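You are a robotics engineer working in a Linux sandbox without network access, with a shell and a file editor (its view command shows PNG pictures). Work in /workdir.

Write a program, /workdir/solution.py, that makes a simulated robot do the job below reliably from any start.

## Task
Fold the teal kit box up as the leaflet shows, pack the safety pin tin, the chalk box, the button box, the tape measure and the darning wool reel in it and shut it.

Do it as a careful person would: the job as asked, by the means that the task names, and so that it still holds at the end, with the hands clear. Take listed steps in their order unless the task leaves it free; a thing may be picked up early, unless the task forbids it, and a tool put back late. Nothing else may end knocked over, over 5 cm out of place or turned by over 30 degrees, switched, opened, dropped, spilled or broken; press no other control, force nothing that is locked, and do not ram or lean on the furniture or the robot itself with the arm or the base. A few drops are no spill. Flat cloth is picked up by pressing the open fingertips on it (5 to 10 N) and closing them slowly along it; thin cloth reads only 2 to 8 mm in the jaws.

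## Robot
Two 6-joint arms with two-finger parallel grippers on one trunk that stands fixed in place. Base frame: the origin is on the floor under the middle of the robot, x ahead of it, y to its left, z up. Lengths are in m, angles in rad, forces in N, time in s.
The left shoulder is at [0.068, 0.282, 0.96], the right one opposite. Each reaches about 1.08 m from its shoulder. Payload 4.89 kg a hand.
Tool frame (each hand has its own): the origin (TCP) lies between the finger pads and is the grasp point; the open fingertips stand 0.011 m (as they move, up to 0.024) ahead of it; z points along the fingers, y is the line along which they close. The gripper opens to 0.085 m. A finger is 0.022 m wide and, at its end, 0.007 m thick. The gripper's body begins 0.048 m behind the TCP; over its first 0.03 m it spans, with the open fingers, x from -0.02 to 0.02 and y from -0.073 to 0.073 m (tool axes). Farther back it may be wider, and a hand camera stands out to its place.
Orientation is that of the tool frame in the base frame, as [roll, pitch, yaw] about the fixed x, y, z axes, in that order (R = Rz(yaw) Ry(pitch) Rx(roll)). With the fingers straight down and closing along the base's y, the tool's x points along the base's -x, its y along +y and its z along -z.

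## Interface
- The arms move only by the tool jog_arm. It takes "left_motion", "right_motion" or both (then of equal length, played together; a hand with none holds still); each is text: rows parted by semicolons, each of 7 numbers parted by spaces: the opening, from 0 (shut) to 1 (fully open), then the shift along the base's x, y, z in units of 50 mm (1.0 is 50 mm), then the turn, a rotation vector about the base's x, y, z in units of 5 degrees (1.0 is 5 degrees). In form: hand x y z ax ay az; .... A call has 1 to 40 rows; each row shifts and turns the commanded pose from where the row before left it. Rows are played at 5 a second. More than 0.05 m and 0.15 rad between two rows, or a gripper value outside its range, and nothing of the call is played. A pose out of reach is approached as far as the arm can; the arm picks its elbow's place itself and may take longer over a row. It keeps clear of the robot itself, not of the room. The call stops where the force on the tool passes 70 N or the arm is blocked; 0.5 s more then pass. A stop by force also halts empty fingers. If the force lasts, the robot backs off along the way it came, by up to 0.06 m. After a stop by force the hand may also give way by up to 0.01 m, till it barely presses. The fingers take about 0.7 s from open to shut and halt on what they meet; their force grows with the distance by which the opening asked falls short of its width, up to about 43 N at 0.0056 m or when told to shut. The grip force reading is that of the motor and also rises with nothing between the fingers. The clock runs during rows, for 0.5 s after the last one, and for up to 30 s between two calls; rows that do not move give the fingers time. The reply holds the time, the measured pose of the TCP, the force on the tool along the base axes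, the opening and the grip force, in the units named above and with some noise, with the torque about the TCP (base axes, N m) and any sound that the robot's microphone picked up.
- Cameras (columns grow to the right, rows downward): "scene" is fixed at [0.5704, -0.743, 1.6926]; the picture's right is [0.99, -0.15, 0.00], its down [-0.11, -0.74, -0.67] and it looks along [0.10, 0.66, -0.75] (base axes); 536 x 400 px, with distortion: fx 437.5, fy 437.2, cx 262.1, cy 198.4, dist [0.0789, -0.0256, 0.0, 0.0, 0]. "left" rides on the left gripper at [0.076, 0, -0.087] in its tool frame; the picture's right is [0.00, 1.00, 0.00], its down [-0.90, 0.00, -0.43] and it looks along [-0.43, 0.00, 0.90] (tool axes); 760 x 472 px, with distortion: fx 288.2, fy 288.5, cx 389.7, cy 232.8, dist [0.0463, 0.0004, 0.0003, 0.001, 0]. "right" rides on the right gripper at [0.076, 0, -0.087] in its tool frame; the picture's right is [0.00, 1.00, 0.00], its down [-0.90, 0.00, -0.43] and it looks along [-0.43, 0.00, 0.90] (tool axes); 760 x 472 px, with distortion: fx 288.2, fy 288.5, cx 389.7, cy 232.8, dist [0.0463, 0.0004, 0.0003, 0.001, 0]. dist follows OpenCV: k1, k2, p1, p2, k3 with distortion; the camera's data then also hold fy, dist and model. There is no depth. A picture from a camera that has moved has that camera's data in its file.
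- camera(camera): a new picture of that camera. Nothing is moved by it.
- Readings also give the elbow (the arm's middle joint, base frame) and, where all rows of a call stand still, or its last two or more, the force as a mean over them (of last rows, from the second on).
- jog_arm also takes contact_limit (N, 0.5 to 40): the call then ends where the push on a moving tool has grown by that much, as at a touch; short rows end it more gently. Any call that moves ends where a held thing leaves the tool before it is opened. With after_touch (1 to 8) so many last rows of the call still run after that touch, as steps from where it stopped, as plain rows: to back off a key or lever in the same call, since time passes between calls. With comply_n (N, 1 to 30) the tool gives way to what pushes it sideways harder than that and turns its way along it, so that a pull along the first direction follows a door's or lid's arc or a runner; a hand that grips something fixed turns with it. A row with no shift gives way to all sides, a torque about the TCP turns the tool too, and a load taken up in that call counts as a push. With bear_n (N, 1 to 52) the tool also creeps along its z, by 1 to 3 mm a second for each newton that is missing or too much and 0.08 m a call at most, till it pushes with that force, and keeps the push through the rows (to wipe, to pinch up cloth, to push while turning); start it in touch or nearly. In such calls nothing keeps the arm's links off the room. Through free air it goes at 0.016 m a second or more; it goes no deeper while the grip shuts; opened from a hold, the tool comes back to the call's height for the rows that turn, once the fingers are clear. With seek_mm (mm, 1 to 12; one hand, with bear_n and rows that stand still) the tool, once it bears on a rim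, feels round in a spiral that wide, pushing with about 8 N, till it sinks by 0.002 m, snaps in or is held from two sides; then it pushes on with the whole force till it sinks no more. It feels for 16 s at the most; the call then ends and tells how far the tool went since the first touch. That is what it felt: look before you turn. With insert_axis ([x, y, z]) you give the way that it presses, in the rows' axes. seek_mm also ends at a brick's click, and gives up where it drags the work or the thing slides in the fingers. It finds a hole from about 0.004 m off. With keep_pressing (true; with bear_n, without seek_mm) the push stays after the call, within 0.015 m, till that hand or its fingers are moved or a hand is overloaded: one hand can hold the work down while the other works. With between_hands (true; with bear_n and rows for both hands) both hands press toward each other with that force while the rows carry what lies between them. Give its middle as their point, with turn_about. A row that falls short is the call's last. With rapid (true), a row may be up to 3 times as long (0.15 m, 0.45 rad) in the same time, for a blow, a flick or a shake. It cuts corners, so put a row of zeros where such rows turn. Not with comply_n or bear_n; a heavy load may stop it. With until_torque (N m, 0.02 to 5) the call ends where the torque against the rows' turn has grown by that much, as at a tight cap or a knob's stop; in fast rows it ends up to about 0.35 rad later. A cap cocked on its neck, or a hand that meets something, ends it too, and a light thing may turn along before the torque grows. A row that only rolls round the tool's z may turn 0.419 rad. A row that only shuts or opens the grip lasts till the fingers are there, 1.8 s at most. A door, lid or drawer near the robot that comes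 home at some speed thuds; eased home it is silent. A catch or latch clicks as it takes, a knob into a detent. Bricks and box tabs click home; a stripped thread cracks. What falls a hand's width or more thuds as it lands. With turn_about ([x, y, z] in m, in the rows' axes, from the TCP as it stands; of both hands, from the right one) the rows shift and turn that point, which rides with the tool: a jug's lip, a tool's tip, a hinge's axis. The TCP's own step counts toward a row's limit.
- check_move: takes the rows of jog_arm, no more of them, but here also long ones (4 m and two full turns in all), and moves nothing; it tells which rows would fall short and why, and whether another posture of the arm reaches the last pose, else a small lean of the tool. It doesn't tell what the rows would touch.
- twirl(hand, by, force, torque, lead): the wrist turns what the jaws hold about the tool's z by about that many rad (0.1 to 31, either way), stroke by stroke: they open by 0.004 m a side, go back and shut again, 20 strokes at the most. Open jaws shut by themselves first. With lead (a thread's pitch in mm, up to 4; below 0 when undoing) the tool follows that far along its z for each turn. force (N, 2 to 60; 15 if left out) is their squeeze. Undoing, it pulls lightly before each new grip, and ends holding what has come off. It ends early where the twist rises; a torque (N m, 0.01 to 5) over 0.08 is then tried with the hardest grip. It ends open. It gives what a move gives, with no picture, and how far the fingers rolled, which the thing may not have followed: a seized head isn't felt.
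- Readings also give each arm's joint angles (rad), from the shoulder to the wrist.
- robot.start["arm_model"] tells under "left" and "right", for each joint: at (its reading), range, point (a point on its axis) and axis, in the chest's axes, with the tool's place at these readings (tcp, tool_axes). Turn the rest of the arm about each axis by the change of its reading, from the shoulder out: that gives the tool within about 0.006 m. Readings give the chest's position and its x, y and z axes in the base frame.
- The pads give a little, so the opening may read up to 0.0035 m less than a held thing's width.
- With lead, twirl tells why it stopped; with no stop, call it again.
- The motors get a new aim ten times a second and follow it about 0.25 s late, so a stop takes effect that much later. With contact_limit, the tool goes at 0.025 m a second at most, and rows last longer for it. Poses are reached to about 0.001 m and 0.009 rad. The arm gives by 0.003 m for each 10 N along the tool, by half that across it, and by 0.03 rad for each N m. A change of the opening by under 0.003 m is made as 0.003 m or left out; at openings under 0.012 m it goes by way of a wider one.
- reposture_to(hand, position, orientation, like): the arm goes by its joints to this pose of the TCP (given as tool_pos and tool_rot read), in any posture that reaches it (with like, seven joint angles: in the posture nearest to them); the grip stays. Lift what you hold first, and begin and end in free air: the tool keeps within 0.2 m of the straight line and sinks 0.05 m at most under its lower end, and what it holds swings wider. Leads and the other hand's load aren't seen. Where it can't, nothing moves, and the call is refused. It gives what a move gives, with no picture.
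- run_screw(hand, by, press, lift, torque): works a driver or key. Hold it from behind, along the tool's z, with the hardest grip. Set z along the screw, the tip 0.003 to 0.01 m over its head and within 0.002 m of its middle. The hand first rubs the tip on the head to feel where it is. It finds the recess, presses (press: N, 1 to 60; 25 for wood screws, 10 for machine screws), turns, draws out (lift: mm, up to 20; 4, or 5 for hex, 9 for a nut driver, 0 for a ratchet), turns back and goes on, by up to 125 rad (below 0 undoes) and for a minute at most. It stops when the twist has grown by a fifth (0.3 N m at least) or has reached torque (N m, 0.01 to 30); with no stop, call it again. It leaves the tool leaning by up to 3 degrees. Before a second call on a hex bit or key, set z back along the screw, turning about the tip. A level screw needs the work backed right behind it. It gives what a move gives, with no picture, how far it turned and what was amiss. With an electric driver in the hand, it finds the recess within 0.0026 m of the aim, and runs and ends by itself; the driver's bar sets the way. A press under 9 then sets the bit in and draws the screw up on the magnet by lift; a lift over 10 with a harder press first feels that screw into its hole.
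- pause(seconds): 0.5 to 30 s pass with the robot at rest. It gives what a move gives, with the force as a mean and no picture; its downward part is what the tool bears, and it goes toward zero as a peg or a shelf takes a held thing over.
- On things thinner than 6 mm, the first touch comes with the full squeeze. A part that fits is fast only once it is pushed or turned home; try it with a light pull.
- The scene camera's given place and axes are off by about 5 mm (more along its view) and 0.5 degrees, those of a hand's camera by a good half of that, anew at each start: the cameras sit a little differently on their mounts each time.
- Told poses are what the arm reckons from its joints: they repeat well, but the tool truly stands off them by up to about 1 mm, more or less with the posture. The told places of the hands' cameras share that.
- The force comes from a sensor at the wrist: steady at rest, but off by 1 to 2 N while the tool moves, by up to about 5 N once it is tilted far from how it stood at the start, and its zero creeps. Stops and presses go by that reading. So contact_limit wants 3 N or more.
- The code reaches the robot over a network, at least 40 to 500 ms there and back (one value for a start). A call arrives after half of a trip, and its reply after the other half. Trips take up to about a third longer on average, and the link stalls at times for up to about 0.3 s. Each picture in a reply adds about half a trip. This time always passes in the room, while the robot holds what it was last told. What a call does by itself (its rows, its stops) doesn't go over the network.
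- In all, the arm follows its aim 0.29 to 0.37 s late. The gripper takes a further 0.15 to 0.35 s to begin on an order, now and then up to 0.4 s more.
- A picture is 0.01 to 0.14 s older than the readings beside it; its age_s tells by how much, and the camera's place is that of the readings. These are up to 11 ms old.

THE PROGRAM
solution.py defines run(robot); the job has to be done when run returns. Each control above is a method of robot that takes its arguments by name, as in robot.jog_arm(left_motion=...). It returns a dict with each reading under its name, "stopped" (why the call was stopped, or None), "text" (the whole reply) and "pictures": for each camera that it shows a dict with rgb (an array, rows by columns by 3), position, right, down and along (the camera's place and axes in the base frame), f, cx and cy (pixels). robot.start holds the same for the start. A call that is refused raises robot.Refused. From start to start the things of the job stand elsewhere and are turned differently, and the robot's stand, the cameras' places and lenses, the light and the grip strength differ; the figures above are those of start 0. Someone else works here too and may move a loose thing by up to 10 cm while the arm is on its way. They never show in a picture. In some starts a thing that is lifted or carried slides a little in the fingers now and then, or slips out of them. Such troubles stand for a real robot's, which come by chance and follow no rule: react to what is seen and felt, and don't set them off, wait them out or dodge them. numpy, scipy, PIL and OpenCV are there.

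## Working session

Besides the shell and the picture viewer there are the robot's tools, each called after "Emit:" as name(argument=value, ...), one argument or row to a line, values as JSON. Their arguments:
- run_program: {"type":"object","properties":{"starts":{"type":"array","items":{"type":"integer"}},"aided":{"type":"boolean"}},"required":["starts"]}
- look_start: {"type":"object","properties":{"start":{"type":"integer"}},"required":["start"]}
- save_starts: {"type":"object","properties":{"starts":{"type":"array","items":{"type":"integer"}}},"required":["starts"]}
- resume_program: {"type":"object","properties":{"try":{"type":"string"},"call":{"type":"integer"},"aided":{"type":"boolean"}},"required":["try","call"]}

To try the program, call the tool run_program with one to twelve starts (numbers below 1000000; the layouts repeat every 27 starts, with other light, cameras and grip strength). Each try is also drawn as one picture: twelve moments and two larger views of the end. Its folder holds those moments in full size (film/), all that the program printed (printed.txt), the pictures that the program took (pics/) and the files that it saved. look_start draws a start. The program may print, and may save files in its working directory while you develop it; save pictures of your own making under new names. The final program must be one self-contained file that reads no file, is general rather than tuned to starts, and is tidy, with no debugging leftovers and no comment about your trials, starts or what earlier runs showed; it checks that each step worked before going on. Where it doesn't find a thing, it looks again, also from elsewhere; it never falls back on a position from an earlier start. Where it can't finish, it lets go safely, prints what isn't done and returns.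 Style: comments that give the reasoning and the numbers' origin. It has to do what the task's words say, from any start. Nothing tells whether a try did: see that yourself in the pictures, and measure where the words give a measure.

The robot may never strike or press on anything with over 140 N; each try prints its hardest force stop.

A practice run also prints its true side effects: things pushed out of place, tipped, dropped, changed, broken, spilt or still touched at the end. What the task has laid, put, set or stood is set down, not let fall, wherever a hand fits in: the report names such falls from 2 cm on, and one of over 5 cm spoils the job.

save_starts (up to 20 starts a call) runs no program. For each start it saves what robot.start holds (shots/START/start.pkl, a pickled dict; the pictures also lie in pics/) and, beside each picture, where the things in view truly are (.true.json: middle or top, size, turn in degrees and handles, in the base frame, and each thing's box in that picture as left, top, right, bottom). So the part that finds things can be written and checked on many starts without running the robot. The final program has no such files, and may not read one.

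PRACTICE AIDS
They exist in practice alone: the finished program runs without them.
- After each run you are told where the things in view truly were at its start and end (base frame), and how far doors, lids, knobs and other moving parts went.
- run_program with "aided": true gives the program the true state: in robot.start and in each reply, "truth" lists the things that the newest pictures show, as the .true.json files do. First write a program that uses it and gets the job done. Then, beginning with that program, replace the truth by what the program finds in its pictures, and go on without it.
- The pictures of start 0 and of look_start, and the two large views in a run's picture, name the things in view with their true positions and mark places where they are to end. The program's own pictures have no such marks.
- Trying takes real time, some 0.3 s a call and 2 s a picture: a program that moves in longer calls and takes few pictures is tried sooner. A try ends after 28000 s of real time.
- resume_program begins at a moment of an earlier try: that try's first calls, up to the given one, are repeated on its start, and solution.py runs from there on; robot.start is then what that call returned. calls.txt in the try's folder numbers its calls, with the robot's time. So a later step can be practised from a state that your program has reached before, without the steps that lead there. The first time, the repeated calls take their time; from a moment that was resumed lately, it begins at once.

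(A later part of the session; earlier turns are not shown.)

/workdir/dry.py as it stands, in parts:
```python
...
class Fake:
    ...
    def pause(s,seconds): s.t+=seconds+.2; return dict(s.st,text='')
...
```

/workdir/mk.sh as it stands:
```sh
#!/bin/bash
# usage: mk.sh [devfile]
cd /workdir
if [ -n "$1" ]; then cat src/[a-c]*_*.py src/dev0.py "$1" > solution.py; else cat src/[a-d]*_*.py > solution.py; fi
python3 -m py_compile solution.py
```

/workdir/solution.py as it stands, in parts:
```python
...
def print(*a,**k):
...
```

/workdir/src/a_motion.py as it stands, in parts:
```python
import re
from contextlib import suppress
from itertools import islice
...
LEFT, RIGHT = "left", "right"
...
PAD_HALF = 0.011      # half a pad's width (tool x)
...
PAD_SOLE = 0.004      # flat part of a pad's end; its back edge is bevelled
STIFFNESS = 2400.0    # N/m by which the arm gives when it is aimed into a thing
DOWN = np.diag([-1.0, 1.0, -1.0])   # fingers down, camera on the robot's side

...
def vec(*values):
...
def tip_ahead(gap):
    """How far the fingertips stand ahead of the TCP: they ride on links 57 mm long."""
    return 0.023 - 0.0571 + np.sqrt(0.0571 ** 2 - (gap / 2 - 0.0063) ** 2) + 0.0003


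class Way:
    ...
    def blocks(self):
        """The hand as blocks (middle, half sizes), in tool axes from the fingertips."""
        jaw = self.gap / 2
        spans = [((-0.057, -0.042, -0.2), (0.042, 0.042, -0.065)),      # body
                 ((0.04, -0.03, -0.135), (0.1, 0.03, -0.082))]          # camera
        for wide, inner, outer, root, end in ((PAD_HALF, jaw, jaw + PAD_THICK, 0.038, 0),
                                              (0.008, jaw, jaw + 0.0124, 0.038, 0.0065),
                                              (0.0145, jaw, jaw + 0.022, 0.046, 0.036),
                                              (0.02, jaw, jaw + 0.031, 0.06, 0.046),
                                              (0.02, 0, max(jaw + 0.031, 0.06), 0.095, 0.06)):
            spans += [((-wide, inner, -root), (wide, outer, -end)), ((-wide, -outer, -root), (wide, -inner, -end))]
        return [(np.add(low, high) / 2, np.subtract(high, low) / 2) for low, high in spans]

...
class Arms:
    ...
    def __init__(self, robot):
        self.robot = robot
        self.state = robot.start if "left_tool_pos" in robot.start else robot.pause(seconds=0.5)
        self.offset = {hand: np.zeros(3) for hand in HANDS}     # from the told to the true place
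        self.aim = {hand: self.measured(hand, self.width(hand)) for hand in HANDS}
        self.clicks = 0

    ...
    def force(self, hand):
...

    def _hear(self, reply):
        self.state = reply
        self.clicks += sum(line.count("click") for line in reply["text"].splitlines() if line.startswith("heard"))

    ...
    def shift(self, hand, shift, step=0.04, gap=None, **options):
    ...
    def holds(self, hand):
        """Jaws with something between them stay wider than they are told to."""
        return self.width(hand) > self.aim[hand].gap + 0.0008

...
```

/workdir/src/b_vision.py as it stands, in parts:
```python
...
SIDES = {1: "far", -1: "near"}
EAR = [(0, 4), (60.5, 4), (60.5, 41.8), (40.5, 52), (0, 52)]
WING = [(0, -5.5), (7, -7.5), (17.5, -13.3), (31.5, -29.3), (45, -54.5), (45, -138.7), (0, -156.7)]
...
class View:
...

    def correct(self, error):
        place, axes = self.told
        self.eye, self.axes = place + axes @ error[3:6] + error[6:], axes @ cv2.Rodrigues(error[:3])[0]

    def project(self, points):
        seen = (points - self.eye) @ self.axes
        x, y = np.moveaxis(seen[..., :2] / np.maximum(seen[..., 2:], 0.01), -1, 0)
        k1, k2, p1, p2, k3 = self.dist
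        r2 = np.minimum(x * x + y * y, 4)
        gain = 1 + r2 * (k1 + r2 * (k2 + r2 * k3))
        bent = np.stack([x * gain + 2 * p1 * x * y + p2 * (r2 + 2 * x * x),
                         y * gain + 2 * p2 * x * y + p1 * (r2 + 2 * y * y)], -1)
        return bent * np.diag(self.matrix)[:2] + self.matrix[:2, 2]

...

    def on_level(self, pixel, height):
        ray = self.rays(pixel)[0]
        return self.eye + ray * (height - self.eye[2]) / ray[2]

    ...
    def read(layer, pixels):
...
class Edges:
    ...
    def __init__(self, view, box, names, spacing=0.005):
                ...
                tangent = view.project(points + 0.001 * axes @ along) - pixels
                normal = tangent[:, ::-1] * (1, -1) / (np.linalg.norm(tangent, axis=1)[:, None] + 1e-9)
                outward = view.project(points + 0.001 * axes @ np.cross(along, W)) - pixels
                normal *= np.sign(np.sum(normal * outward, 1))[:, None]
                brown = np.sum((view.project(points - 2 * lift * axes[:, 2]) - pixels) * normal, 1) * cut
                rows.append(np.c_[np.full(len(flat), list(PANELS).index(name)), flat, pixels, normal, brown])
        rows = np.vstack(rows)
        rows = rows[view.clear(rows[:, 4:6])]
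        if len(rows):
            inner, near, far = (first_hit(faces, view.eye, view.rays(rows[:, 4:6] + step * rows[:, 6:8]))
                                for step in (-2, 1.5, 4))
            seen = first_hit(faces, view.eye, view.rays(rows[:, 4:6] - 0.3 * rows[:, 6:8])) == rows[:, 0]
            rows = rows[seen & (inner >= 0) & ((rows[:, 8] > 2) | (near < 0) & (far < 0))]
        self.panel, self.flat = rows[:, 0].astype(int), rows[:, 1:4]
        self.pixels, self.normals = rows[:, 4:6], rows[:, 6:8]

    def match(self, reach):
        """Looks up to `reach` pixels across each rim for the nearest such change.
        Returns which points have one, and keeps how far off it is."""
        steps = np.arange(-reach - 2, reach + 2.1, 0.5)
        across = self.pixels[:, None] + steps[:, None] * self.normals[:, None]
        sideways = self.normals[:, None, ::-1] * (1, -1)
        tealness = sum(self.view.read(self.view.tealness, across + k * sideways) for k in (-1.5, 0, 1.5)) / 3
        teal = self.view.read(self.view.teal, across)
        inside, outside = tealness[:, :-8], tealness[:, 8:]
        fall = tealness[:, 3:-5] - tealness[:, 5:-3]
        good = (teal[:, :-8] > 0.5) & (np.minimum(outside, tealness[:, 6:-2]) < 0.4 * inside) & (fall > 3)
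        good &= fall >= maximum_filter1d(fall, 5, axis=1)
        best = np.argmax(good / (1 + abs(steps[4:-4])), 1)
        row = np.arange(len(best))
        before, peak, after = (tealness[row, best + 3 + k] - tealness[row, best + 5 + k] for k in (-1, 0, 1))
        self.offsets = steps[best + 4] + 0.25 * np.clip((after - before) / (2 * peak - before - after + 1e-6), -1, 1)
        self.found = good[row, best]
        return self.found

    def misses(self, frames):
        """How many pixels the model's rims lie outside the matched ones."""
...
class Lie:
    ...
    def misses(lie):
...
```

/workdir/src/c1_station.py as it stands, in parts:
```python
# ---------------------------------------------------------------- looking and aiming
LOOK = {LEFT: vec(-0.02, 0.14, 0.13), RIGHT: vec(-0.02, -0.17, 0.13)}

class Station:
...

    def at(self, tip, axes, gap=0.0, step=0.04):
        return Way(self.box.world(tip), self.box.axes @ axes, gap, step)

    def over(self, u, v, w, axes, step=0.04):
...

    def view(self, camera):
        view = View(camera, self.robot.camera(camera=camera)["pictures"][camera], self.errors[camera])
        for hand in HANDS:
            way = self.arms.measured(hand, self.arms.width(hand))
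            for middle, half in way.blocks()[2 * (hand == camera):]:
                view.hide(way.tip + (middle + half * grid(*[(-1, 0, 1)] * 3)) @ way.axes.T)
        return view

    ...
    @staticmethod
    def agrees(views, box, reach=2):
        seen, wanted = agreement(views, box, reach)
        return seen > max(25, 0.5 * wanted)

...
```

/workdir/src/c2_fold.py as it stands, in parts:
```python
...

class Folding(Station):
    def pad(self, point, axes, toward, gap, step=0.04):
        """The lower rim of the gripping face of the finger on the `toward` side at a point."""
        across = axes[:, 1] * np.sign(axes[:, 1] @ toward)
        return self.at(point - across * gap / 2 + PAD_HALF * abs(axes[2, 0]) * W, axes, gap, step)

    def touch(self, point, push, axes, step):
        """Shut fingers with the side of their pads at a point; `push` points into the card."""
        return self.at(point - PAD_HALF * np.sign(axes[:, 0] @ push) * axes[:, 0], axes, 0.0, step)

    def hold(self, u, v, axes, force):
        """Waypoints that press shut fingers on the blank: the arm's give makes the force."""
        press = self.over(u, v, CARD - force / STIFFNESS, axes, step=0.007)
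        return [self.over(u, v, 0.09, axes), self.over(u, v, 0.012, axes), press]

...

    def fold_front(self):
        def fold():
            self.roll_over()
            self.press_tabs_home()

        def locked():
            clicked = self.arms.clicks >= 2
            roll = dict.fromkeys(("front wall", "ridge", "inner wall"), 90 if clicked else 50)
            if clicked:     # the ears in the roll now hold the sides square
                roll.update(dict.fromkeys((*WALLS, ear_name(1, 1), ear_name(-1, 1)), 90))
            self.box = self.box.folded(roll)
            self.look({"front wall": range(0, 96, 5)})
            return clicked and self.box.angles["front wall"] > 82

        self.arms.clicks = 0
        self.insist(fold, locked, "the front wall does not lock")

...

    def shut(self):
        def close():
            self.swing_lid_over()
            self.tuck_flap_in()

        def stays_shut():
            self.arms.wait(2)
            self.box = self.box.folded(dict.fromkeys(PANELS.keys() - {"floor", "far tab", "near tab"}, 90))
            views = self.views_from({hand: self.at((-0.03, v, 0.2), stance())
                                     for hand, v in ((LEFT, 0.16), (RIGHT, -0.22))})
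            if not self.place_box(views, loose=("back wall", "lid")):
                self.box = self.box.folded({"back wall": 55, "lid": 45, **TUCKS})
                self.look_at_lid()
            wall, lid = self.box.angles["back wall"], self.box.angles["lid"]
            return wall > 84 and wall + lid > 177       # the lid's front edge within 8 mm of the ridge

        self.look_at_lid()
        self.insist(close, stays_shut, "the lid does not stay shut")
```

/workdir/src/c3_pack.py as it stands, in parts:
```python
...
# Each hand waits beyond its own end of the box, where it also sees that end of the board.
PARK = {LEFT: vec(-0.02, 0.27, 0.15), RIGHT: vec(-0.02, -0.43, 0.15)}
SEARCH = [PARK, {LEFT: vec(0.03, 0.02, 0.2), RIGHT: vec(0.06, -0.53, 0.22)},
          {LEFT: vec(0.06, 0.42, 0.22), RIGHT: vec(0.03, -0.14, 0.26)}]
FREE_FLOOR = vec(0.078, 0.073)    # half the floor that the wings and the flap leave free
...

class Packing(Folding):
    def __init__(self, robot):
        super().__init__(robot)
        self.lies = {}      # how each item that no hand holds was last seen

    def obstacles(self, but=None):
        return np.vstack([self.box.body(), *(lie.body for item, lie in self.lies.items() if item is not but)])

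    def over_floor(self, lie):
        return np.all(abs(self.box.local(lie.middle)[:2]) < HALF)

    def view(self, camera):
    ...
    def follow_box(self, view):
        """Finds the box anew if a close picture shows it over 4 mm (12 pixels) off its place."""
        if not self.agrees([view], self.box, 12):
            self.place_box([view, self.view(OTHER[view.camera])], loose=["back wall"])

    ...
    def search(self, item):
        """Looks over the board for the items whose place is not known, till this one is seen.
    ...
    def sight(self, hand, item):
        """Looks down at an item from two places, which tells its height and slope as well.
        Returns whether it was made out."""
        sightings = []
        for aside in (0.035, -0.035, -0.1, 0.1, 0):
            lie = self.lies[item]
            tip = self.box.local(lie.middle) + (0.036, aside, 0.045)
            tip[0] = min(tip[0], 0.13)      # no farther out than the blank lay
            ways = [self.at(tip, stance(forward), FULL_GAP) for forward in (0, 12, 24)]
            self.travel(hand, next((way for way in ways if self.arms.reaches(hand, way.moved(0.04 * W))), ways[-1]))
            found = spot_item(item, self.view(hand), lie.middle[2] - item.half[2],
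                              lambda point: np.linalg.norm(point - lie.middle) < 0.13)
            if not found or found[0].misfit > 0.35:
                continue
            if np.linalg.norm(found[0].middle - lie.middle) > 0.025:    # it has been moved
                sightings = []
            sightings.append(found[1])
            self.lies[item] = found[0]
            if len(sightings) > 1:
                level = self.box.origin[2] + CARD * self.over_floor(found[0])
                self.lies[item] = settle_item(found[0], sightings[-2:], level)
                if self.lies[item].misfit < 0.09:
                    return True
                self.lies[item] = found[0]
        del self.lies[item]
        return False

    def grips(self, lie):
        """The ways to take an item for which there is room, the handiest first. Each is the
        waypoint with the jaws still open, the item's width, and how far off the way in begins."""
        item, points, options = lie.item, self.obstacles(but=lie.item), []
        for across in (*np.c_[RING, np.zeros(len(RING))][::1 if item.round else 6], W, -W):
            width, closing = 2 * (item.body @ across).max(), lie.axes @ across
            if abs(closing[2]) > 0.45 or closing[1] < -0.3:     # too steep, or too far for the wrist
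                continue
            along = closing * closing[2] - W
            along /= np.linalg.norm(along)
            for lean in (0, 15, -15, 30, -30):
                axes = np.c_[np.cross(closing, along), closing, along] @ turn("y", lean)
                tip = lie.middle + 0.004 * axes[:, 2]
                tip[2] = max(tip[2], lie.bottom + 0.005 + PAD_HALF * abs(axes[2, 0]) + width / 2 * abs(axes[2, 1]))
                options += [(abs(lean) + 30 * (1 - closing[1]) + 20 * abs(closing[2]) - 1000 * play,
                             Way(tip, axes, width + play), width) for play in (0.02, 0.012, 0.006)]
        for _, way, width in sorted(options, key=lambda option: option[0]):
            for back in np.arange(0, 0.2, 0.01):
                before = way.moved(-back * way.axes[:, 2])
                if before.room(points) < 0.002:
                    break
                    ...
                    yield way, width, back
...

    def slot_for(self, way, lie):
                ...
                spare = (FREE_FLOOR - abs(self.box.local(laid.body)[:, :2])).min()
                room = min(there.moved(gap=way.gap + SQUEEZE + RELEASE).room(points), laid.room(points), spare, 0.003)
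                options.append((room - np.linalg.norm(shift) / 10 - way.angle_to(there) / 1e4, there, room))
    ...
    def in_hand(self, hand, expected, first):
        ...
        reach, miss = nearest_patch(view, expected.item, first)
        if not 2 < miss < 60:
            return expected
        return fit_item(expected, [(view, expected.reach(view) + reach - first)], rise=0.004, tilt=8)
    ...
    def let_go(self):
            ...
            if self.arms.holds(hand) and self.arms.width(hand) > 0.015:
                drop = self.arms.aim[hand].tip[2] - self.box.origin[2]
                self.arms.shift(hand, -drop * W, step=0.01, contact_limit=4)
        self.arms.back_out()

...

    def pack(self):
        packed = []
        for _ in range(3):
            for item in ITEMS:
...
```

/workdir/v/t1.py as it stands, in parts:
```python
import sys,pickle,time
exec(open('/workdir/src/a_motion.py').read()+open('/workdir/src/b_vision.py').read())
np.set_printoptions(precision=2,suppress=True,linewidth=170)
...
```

```bash
cd /workdir; cp -r src v/src_047; python3 - <<'E'
def sub(path,*pairs):
    s=open(path).read()
    for old,new in pairs:
        assert s.count(old)==1,(path,old,s.count(old))
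        s=s.replace(old,new)
    open(path,'w').write(s)

sub('src/a_motion.py',
('import re\n','''"""Folds the teal kit box, packs five things in it and shuts it.

The blank is modelled as stiff panels joined by creases. Fitted to the hand cameras' pictures,
that model tells where the box is and how far each crease is folded, so all moves are laid out
in the box's own axes and each step is checked, and repeated if need be, before the next.
The folds follow the leaflet: sides, ears, front wall rolled over the ears and locked, back
wall, wings and flap. Then the things are packed, and the lid is tucked in.
"""
import re
'''),
('''STIFFNESS = 2400.0    # N/m by which the arm gives when it is aimed into a thing
''','''STIFFNESS = 2400.0    # N/m of arm and fingers together along the tool; a leaning hand is softer
'''),
('''    """How far the fingertips stand ahead of the TCP: they ride on links 57 mm long."""
    return 0.023 - 0.0571 + np.sqrt(0.0571 ** 2 - (gap / 2 - 0.0063) ** 2) + 0.0003
''','''    """How far the fingertips stand ahead of the TCP: 23 mm when shut and 11 mm when open,
    since they ride on links 57 mm long that are upright at a gap of 13 mm."""
    return 0.0233 - 0.0571 + np.sqrt(0.0571 ** 2 - (gap / 2 - 0.0063) ** 2)
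'''),
('''        for wide, inner, outer, root, end in ((PAD_HALF''','''        # On each side: the pad, the rib behind it, the knuckle in two parts, the linkage.
        for wide, inner, outer, root, end in ((PAD_HALF'''),
('''robot.start if "left_tool_pos" in robot.start else robot.pause(seconds=0.5)''','robot.start'),
('''    def _hear(self, reply):
''','''    def _hear(self, reply):
        """Keeps the readings, and counts the clicks that the microphone picks up."""
'''),
('''        """Jaws with something between them stay wider than they are told to."""''','''        """Jaws with something between them stay wider than told, by more than the reading's noise."""'''),
)
sub('src/c1_station.py',
('''LOOK = {LEFT''','''# From here (fingertips, in the box's axes) each hand sees its half of the blank and the floor.
LOOK = {LEFT'''),
('''    def at(self, tip, axes, gap=0.0, step=0.04):
''','''    def at(self, tip, axes, gap=0.0, step=0.04):
        """A waypoint that is given in the box's axes."""
'''),
('''    def view(self, camera):
''','''    def view(self, camera):
        """A new picture, with what the hands cover marked as hidden."""
'''),
('''    def agrees(views, box, reach=2):
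''','''    def agrees(views, box, reach=2):
        """Shadows hide some rims even of a model that is right; a wrong one finds few."""
'''),
)
sub('src/c2_fold.py',
('''        """Waypoints that press shut fingers on the blank: the arm's give makes the force."""''',
 '''        """Waypoints that press shut fingers on the blank with up to that force, which comes
        from the arm's give. Friction then holds it against about the same sideways push."""'''),
('''    def fold_front(self):
''','''    def fold_front(self):
        """The tabs can't be seen in their slots; their two clicks tell that they have locked."""
'''),
('''    def shut(self):
''','''    def shut(self):
        """The lid has no catch, so it is checked after it has had time to spring back."""
'''),
)
sub('src/c3_pack.py',
('''PARK = {LEFT: vec(-0.02, 0.27, 0.15), RIGHT: vec(-0.02, -0.43, 0.15)}
''','''PARK = {LEFT: vec(-0.02, 0.27, 0.15), RIGHT: vec(-0.02, -0.43, 0.15)}
# Further viewpoints take in the box, the lid, and what lies farther out.
'''),
('''class Packing(Folding):
''','''class Packing(Folding):
    """Finds the things and sets them in the box, planning each grip and path round what is known."""

'''),
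('''        """Finds the box anew if''','''        """Finds the box anew if'''),
('''                drop = self.arms.aim[hand].tip[2] - self.box.origin[2]
                self.arms.shift(hand, -drop * W, step=0.01, contact_limit=4)
''','''                self.arms.shift(hand, -0.25 * W, step=0.01, contact_limit=4)    # no thing is carried higher
'''),
('''    def pack(self):
''','''    def pack(self):
        """Packs the things in the task's order, and again any that the last look misses."""
'''),
('''            if not found or found[0].misfit > 0.35:
''','''            # A right fit misses by under 9 %; lying askew, a thing misses its flat outline by up to 35 %.
            if not found or found[0].misfit > 0.35:
'''),
('''                options += [(abs(lean)''','''                # Upright hands, little turn of the wrist and wide open jaws are liked best.
                options += [(abs(lean)'''),
('''                room = min(there.moved''','''                # 3 mm of room covers the pictures' error; beyond that, nearness to the slot counts.
                room = min(there.moved'''),
('''        if not 2 < miss < 60:
''','''        if not 2 < miss < 60:       # pixels: less is noise, more is not this item
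'''),
)
sub('src/b_vision.py',
('''    def correct(self, error):
''','''    def correct(self, error):
        """Sets the camera's place and axes from the told ones and their error."""
'''),
('''    def project(self, points):
''','''    def project(self, points):
        """The pixels at which points show, with OpenCV's model of distortion."""
'''),
('''    def on_level(self, pixel, height):
''','''    def on_level(self, pixel, height):
        """The point at that height that shows at this pixel."""
'''),
('''        if len(rows):
            inner, near, far''','''        if len(rows):
            # Kept are the points in sight that have over 2 pixels of cut edge, or no card, beyond them.
            inner, near, far'''),
('''        good = (teal[:, :-8] > 0.5)''','''        # A rim is the steepest fall from teal to under 0.4 of its strength within 4 pixels.
        good = (teal[:, :-8] > 0.5)'''),
('''        before, peak, after = (''','''        # A parabola through the fall's peak places it to a fraction of a pixel.
        before, peak, after = ('''),
('''EAR = [(0, 4)''','''# An ear has a chamfered top corner; a wing is rounded so that it guides itself into the box.
EAR = [(0, 4)'''),
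)
sub('src/c2_fold.py',('''class Folding(Station):
''','''class Folding(Station):
    """The folds, each laid out from the blank's creases and the fingers' shape."""

'''))
E
./mk.sh; python3 - <<'E'
import re,ast
s=open('/workdir/solution.py').read(); t=ast.parse(s)
names={n.name for n in ast.walk(t) if isinstance(n,(ast.FunctionDef,ast.ClassDef))}|{x.id for n in t.body if isinstance(n,ast.Assign) for tg in n.targets for x in ast.walk(tg) if isinstance(x,ast.Name)}|{a.asname or a.name for n in t.body if isinstance(n,(ast.Import,ast.ImportFrom)) for a in n.names}
print([n for n in names if len(re.findall(r'\b%s\b'%n,s))<2])
print([(i+1,len(l)) for i,l in enumerate(s.split('\n')) if len(l)>120], len(s.split('\n')))
print([l for l in s.split('\n') if re.search(r'print\(|open\(|truth|trial|\brun[s ]\d|pickle',l)])
E
python3 -m pyflakes solution.py 2>&1 | head; sed -n '/def lid_way/,/def swing_lid_over/p' src/c2_fold.py
```

```text
['run']
[] 1654
['            print("Stopped: %s. Not done: %s." % (trouble, "; ".join(name for name, _ in steps[number:])))', '    print("The box is folded, packed and shut.")']
python3.13: No module named pyflakes
    def lid_way(self, wall, lid, reach, gap=0.0, step=0.012):
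        """The leading finger on the lid's outside, `reach` from its crease, with the back wall
        and the lid at these angles. The hand leans back by up to 60 degrees: just so far that
        wide open jaws have their other fingertip behind the upright back wall."""
        along, inward = swing(-V, wall + lid)
        crease = vec(0, -HALF, CARD / 2) + WALL * swing(-V, wall)[0]
        point = crease + reach * along - CARD / 2 * inward
        axes = stance(0, np.degrees(np.arccos(max((point[1] + HALF + CARD / 2) / FULL_GAP, 0.5))))
        corners = FINGER_END[:, :1] * axes[:, 1] - FINGER_END[:, 1:] * axes[:, 2]
        rim = point - corners[np.argmax(corners @ inward)]
        return self.at(rim - axes[:, 1] * gap / 2, axes, gap, step)

    def lift_lid(self):
        """Lifts the near wing ajar, gets a finger under it and pinches it at 55 degrees. By it
        the lid is swung up by 60 degrees about the foot of the back wall, and let go at 30."""
        arms, foot, crease = self.arms, vec(0, -HALF, CARD / 2), vec(-LID_HALF, -0.24, CARD / 2)
        along, inward = swing(-U, 55)
        axes = turn("y", -35) @ stance(0, 30, 90)

        def way(degrees, gap, shift=(0, 0, 0), step=0.025):
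            """The outer pad flat on the wing, 25 mm from its crease, with the lid at this angle."""
            spin = turn("x", -degrees)
            tip = crease + 0.025 * along + max(gap - CARD, 0) / 2 * inward + shift
            return self.at(foot + spin @ (tip - foot), spin @ axes, gap, step)

        self.set_ajar(RIGHT, "near wing", *tuck_grip("near wing"), 16, self.hold_lid())
        arms.move(RIGHT, self.aside(arms.aim[RIGHT], -0.03 * U, step=0.012), way(0, 0.036, (-0.055, 0, 0.01)))
        arms.move(RIGHT, way(0, 0.036, (-0.04, 0, -0.014), 0.012), way(0, 0.036, (-0.018, 0, -0.014), 0.008),
                  way(0, 0.036, step=0.008), way(0, 0))
        arms.move(LEFT, self.risen(LEFT, 0.09), *self.hold(0, -0.02, stance(0, -20), 15))
        arms.move(RIGHT, *[way(d, 0) for d in (*range(5, 61, 5), *range(55, 29, -5))], way(30, 0.036, step=0.04))
        arms.move(RIGHT, self.aside(way(30, 0.036), vec(-0.05, -0.02, 0.04)),
                  self.aside(way(30, 0), vec(-0.05, -0.1, 0.06)))

    def raise_back_wall(self):
        """Pushes the back wall upright against its ears. Only the shut lid keeps it there;
        till then it stays about 40 degrees up, which leaves the box open for packing."""
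        arms, way = self.arms, self.lid_way

        def fold():
            if self.box.angles["back wall"] < 15:
                self.lift_lid()
            else:
                arms.move(LEFT, *self.hold(0, -0.02, stance(0, -20), 15))
            # Going under the flap, the hand leans less: that keeps it over the things on the board.
            under = self.at((0, -0.33, 0.02), stance(0, 45), step=0.012)
            behind = self.aside(under, -0.035 * V)
            arms.move(RIGHT, behind.moved(0.12 * W), behind, under,
                      *[way(d, 5, reach, step=0.025) for d, reach in ((15, 0.19), (30, 0.19), (45, 0.17), (55, 0.15),
                                                                     (65, 0.148), (78, 0.08))], way(91, 10, 0.04))
            arms.wait(SET_TIME)
            arms.move(RIGHT, *[way(d, 0, reach, step=0.025) for d, reach in ((75, 0.1), (60, 0.15), (30, 0.19))],
                      self.at((0, -0.37, 0.11), stance(0, 60)), self.at((0, -0.35, 0.22), stance(0, 20)))

        def raised():
            self.box = self.box.folded({"back wall": 38, "lid": 4, "near wing": 28})
            self.look_at_lid({"near wing": range(0, 60, 4)})
            return self.box.angles["back wall"] > 28

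        self.insist(fold, raised, "the back wall does not stay up")

    def look_at_lid(self, tucks=()):
        """From places that are clear of the lid however far it is open."""
        self.look({"back wall": range(0, 100, 3), "lid": range(-10, 100, 4), **dict(tucks)}, ["flap"],
                  {LEFT: vec(-0.02, 0.09, 0.2), RIGHT: vec(-0.04, -0.29, 0.23)})

    def hold_lid(self):
        """Waypoints that press the lid onto the board. They follow its arc, so that the box
        does not slide: it only tips up on its back wall."""
        axes, reach = stance(0, -25), 0.1
        arc = [self.over(*(reach * swing(-V, d)[0] - HALF * V + 0.008 * W), axes, 0.012) for d in (45, 30, 15, 2)]
        return [arc[0].moved(0.03 * W), *arc, self.hold(0, -HALF - reach, axes, 45)[-1]]

    def fold_tucks(self):
        """The wings and the flap are bent with the lid held down on the board. The flap is bent
        less: it keeps the lid shut by springing against the front wall."""
        def still_out():
            return [name for name, wanted in TUCKS.items() if self.box.angles[name] < wanted - 10]

        def fold():
            holding = self.hold_lid()
            self.arms.move(LEFT, *holding)
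            for name in still_out():
                self.raise_panel(RIGHT, name, *tuck_grip(name), 16, 105 if name == "flap" else 150, holding[-1:])
            self.arms.move(RIGHT, self.at((-0.04, -0.44, 0.18), stance()))
            # Tipped up, the box is nearly in balance: a finger on its floor brings it down again.
            self.arms.move(LEFT, *holding[::-1], self.over(0, -0.045, 0.1, stance()),
                           self.over(0, -0.045, 0.05, stance()), self.over(0, -0.04, CARD, stance(), 0.008))

        def folded():
            self.box = self.box.folded({"back wall": 29, **TUCKS})
            self.look_at_lid(dict.fromkeys(TUCKS, range(0, 110, 4)))
            return not still_out()

        self.insist(fold, folded, "the lid's wings and flap do not stay up")

    def swing_lid_over(self):
```

```bash
cd /workdir && ls && cat mk.sh && wc -l solution.py && grep -n "40 degrees" src/*.py
```

```text
__pycache__
dry.py
dry2.py
kin.py
lg.py
lib0.py
lib1.py
mk.sh
pics
rp.py
runs
shots
solution.py
src
start0
t_rng.py
v
vis.py
#!/bin/bash
# usage: mk.sh [devfile]
cd /workdir
if [ -n "$1" ]; then cat src/[a-c]*_*.py src/dev0.py "$1" > solution.py; else cat src/[a-d]*_*.py > solution.py; fi
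python3 -m py_compile solution.py
1653 solution.py
src/c2_fold.py:312:        till then it stays about 40 degrees up, which leaves the box open for packing."""
```

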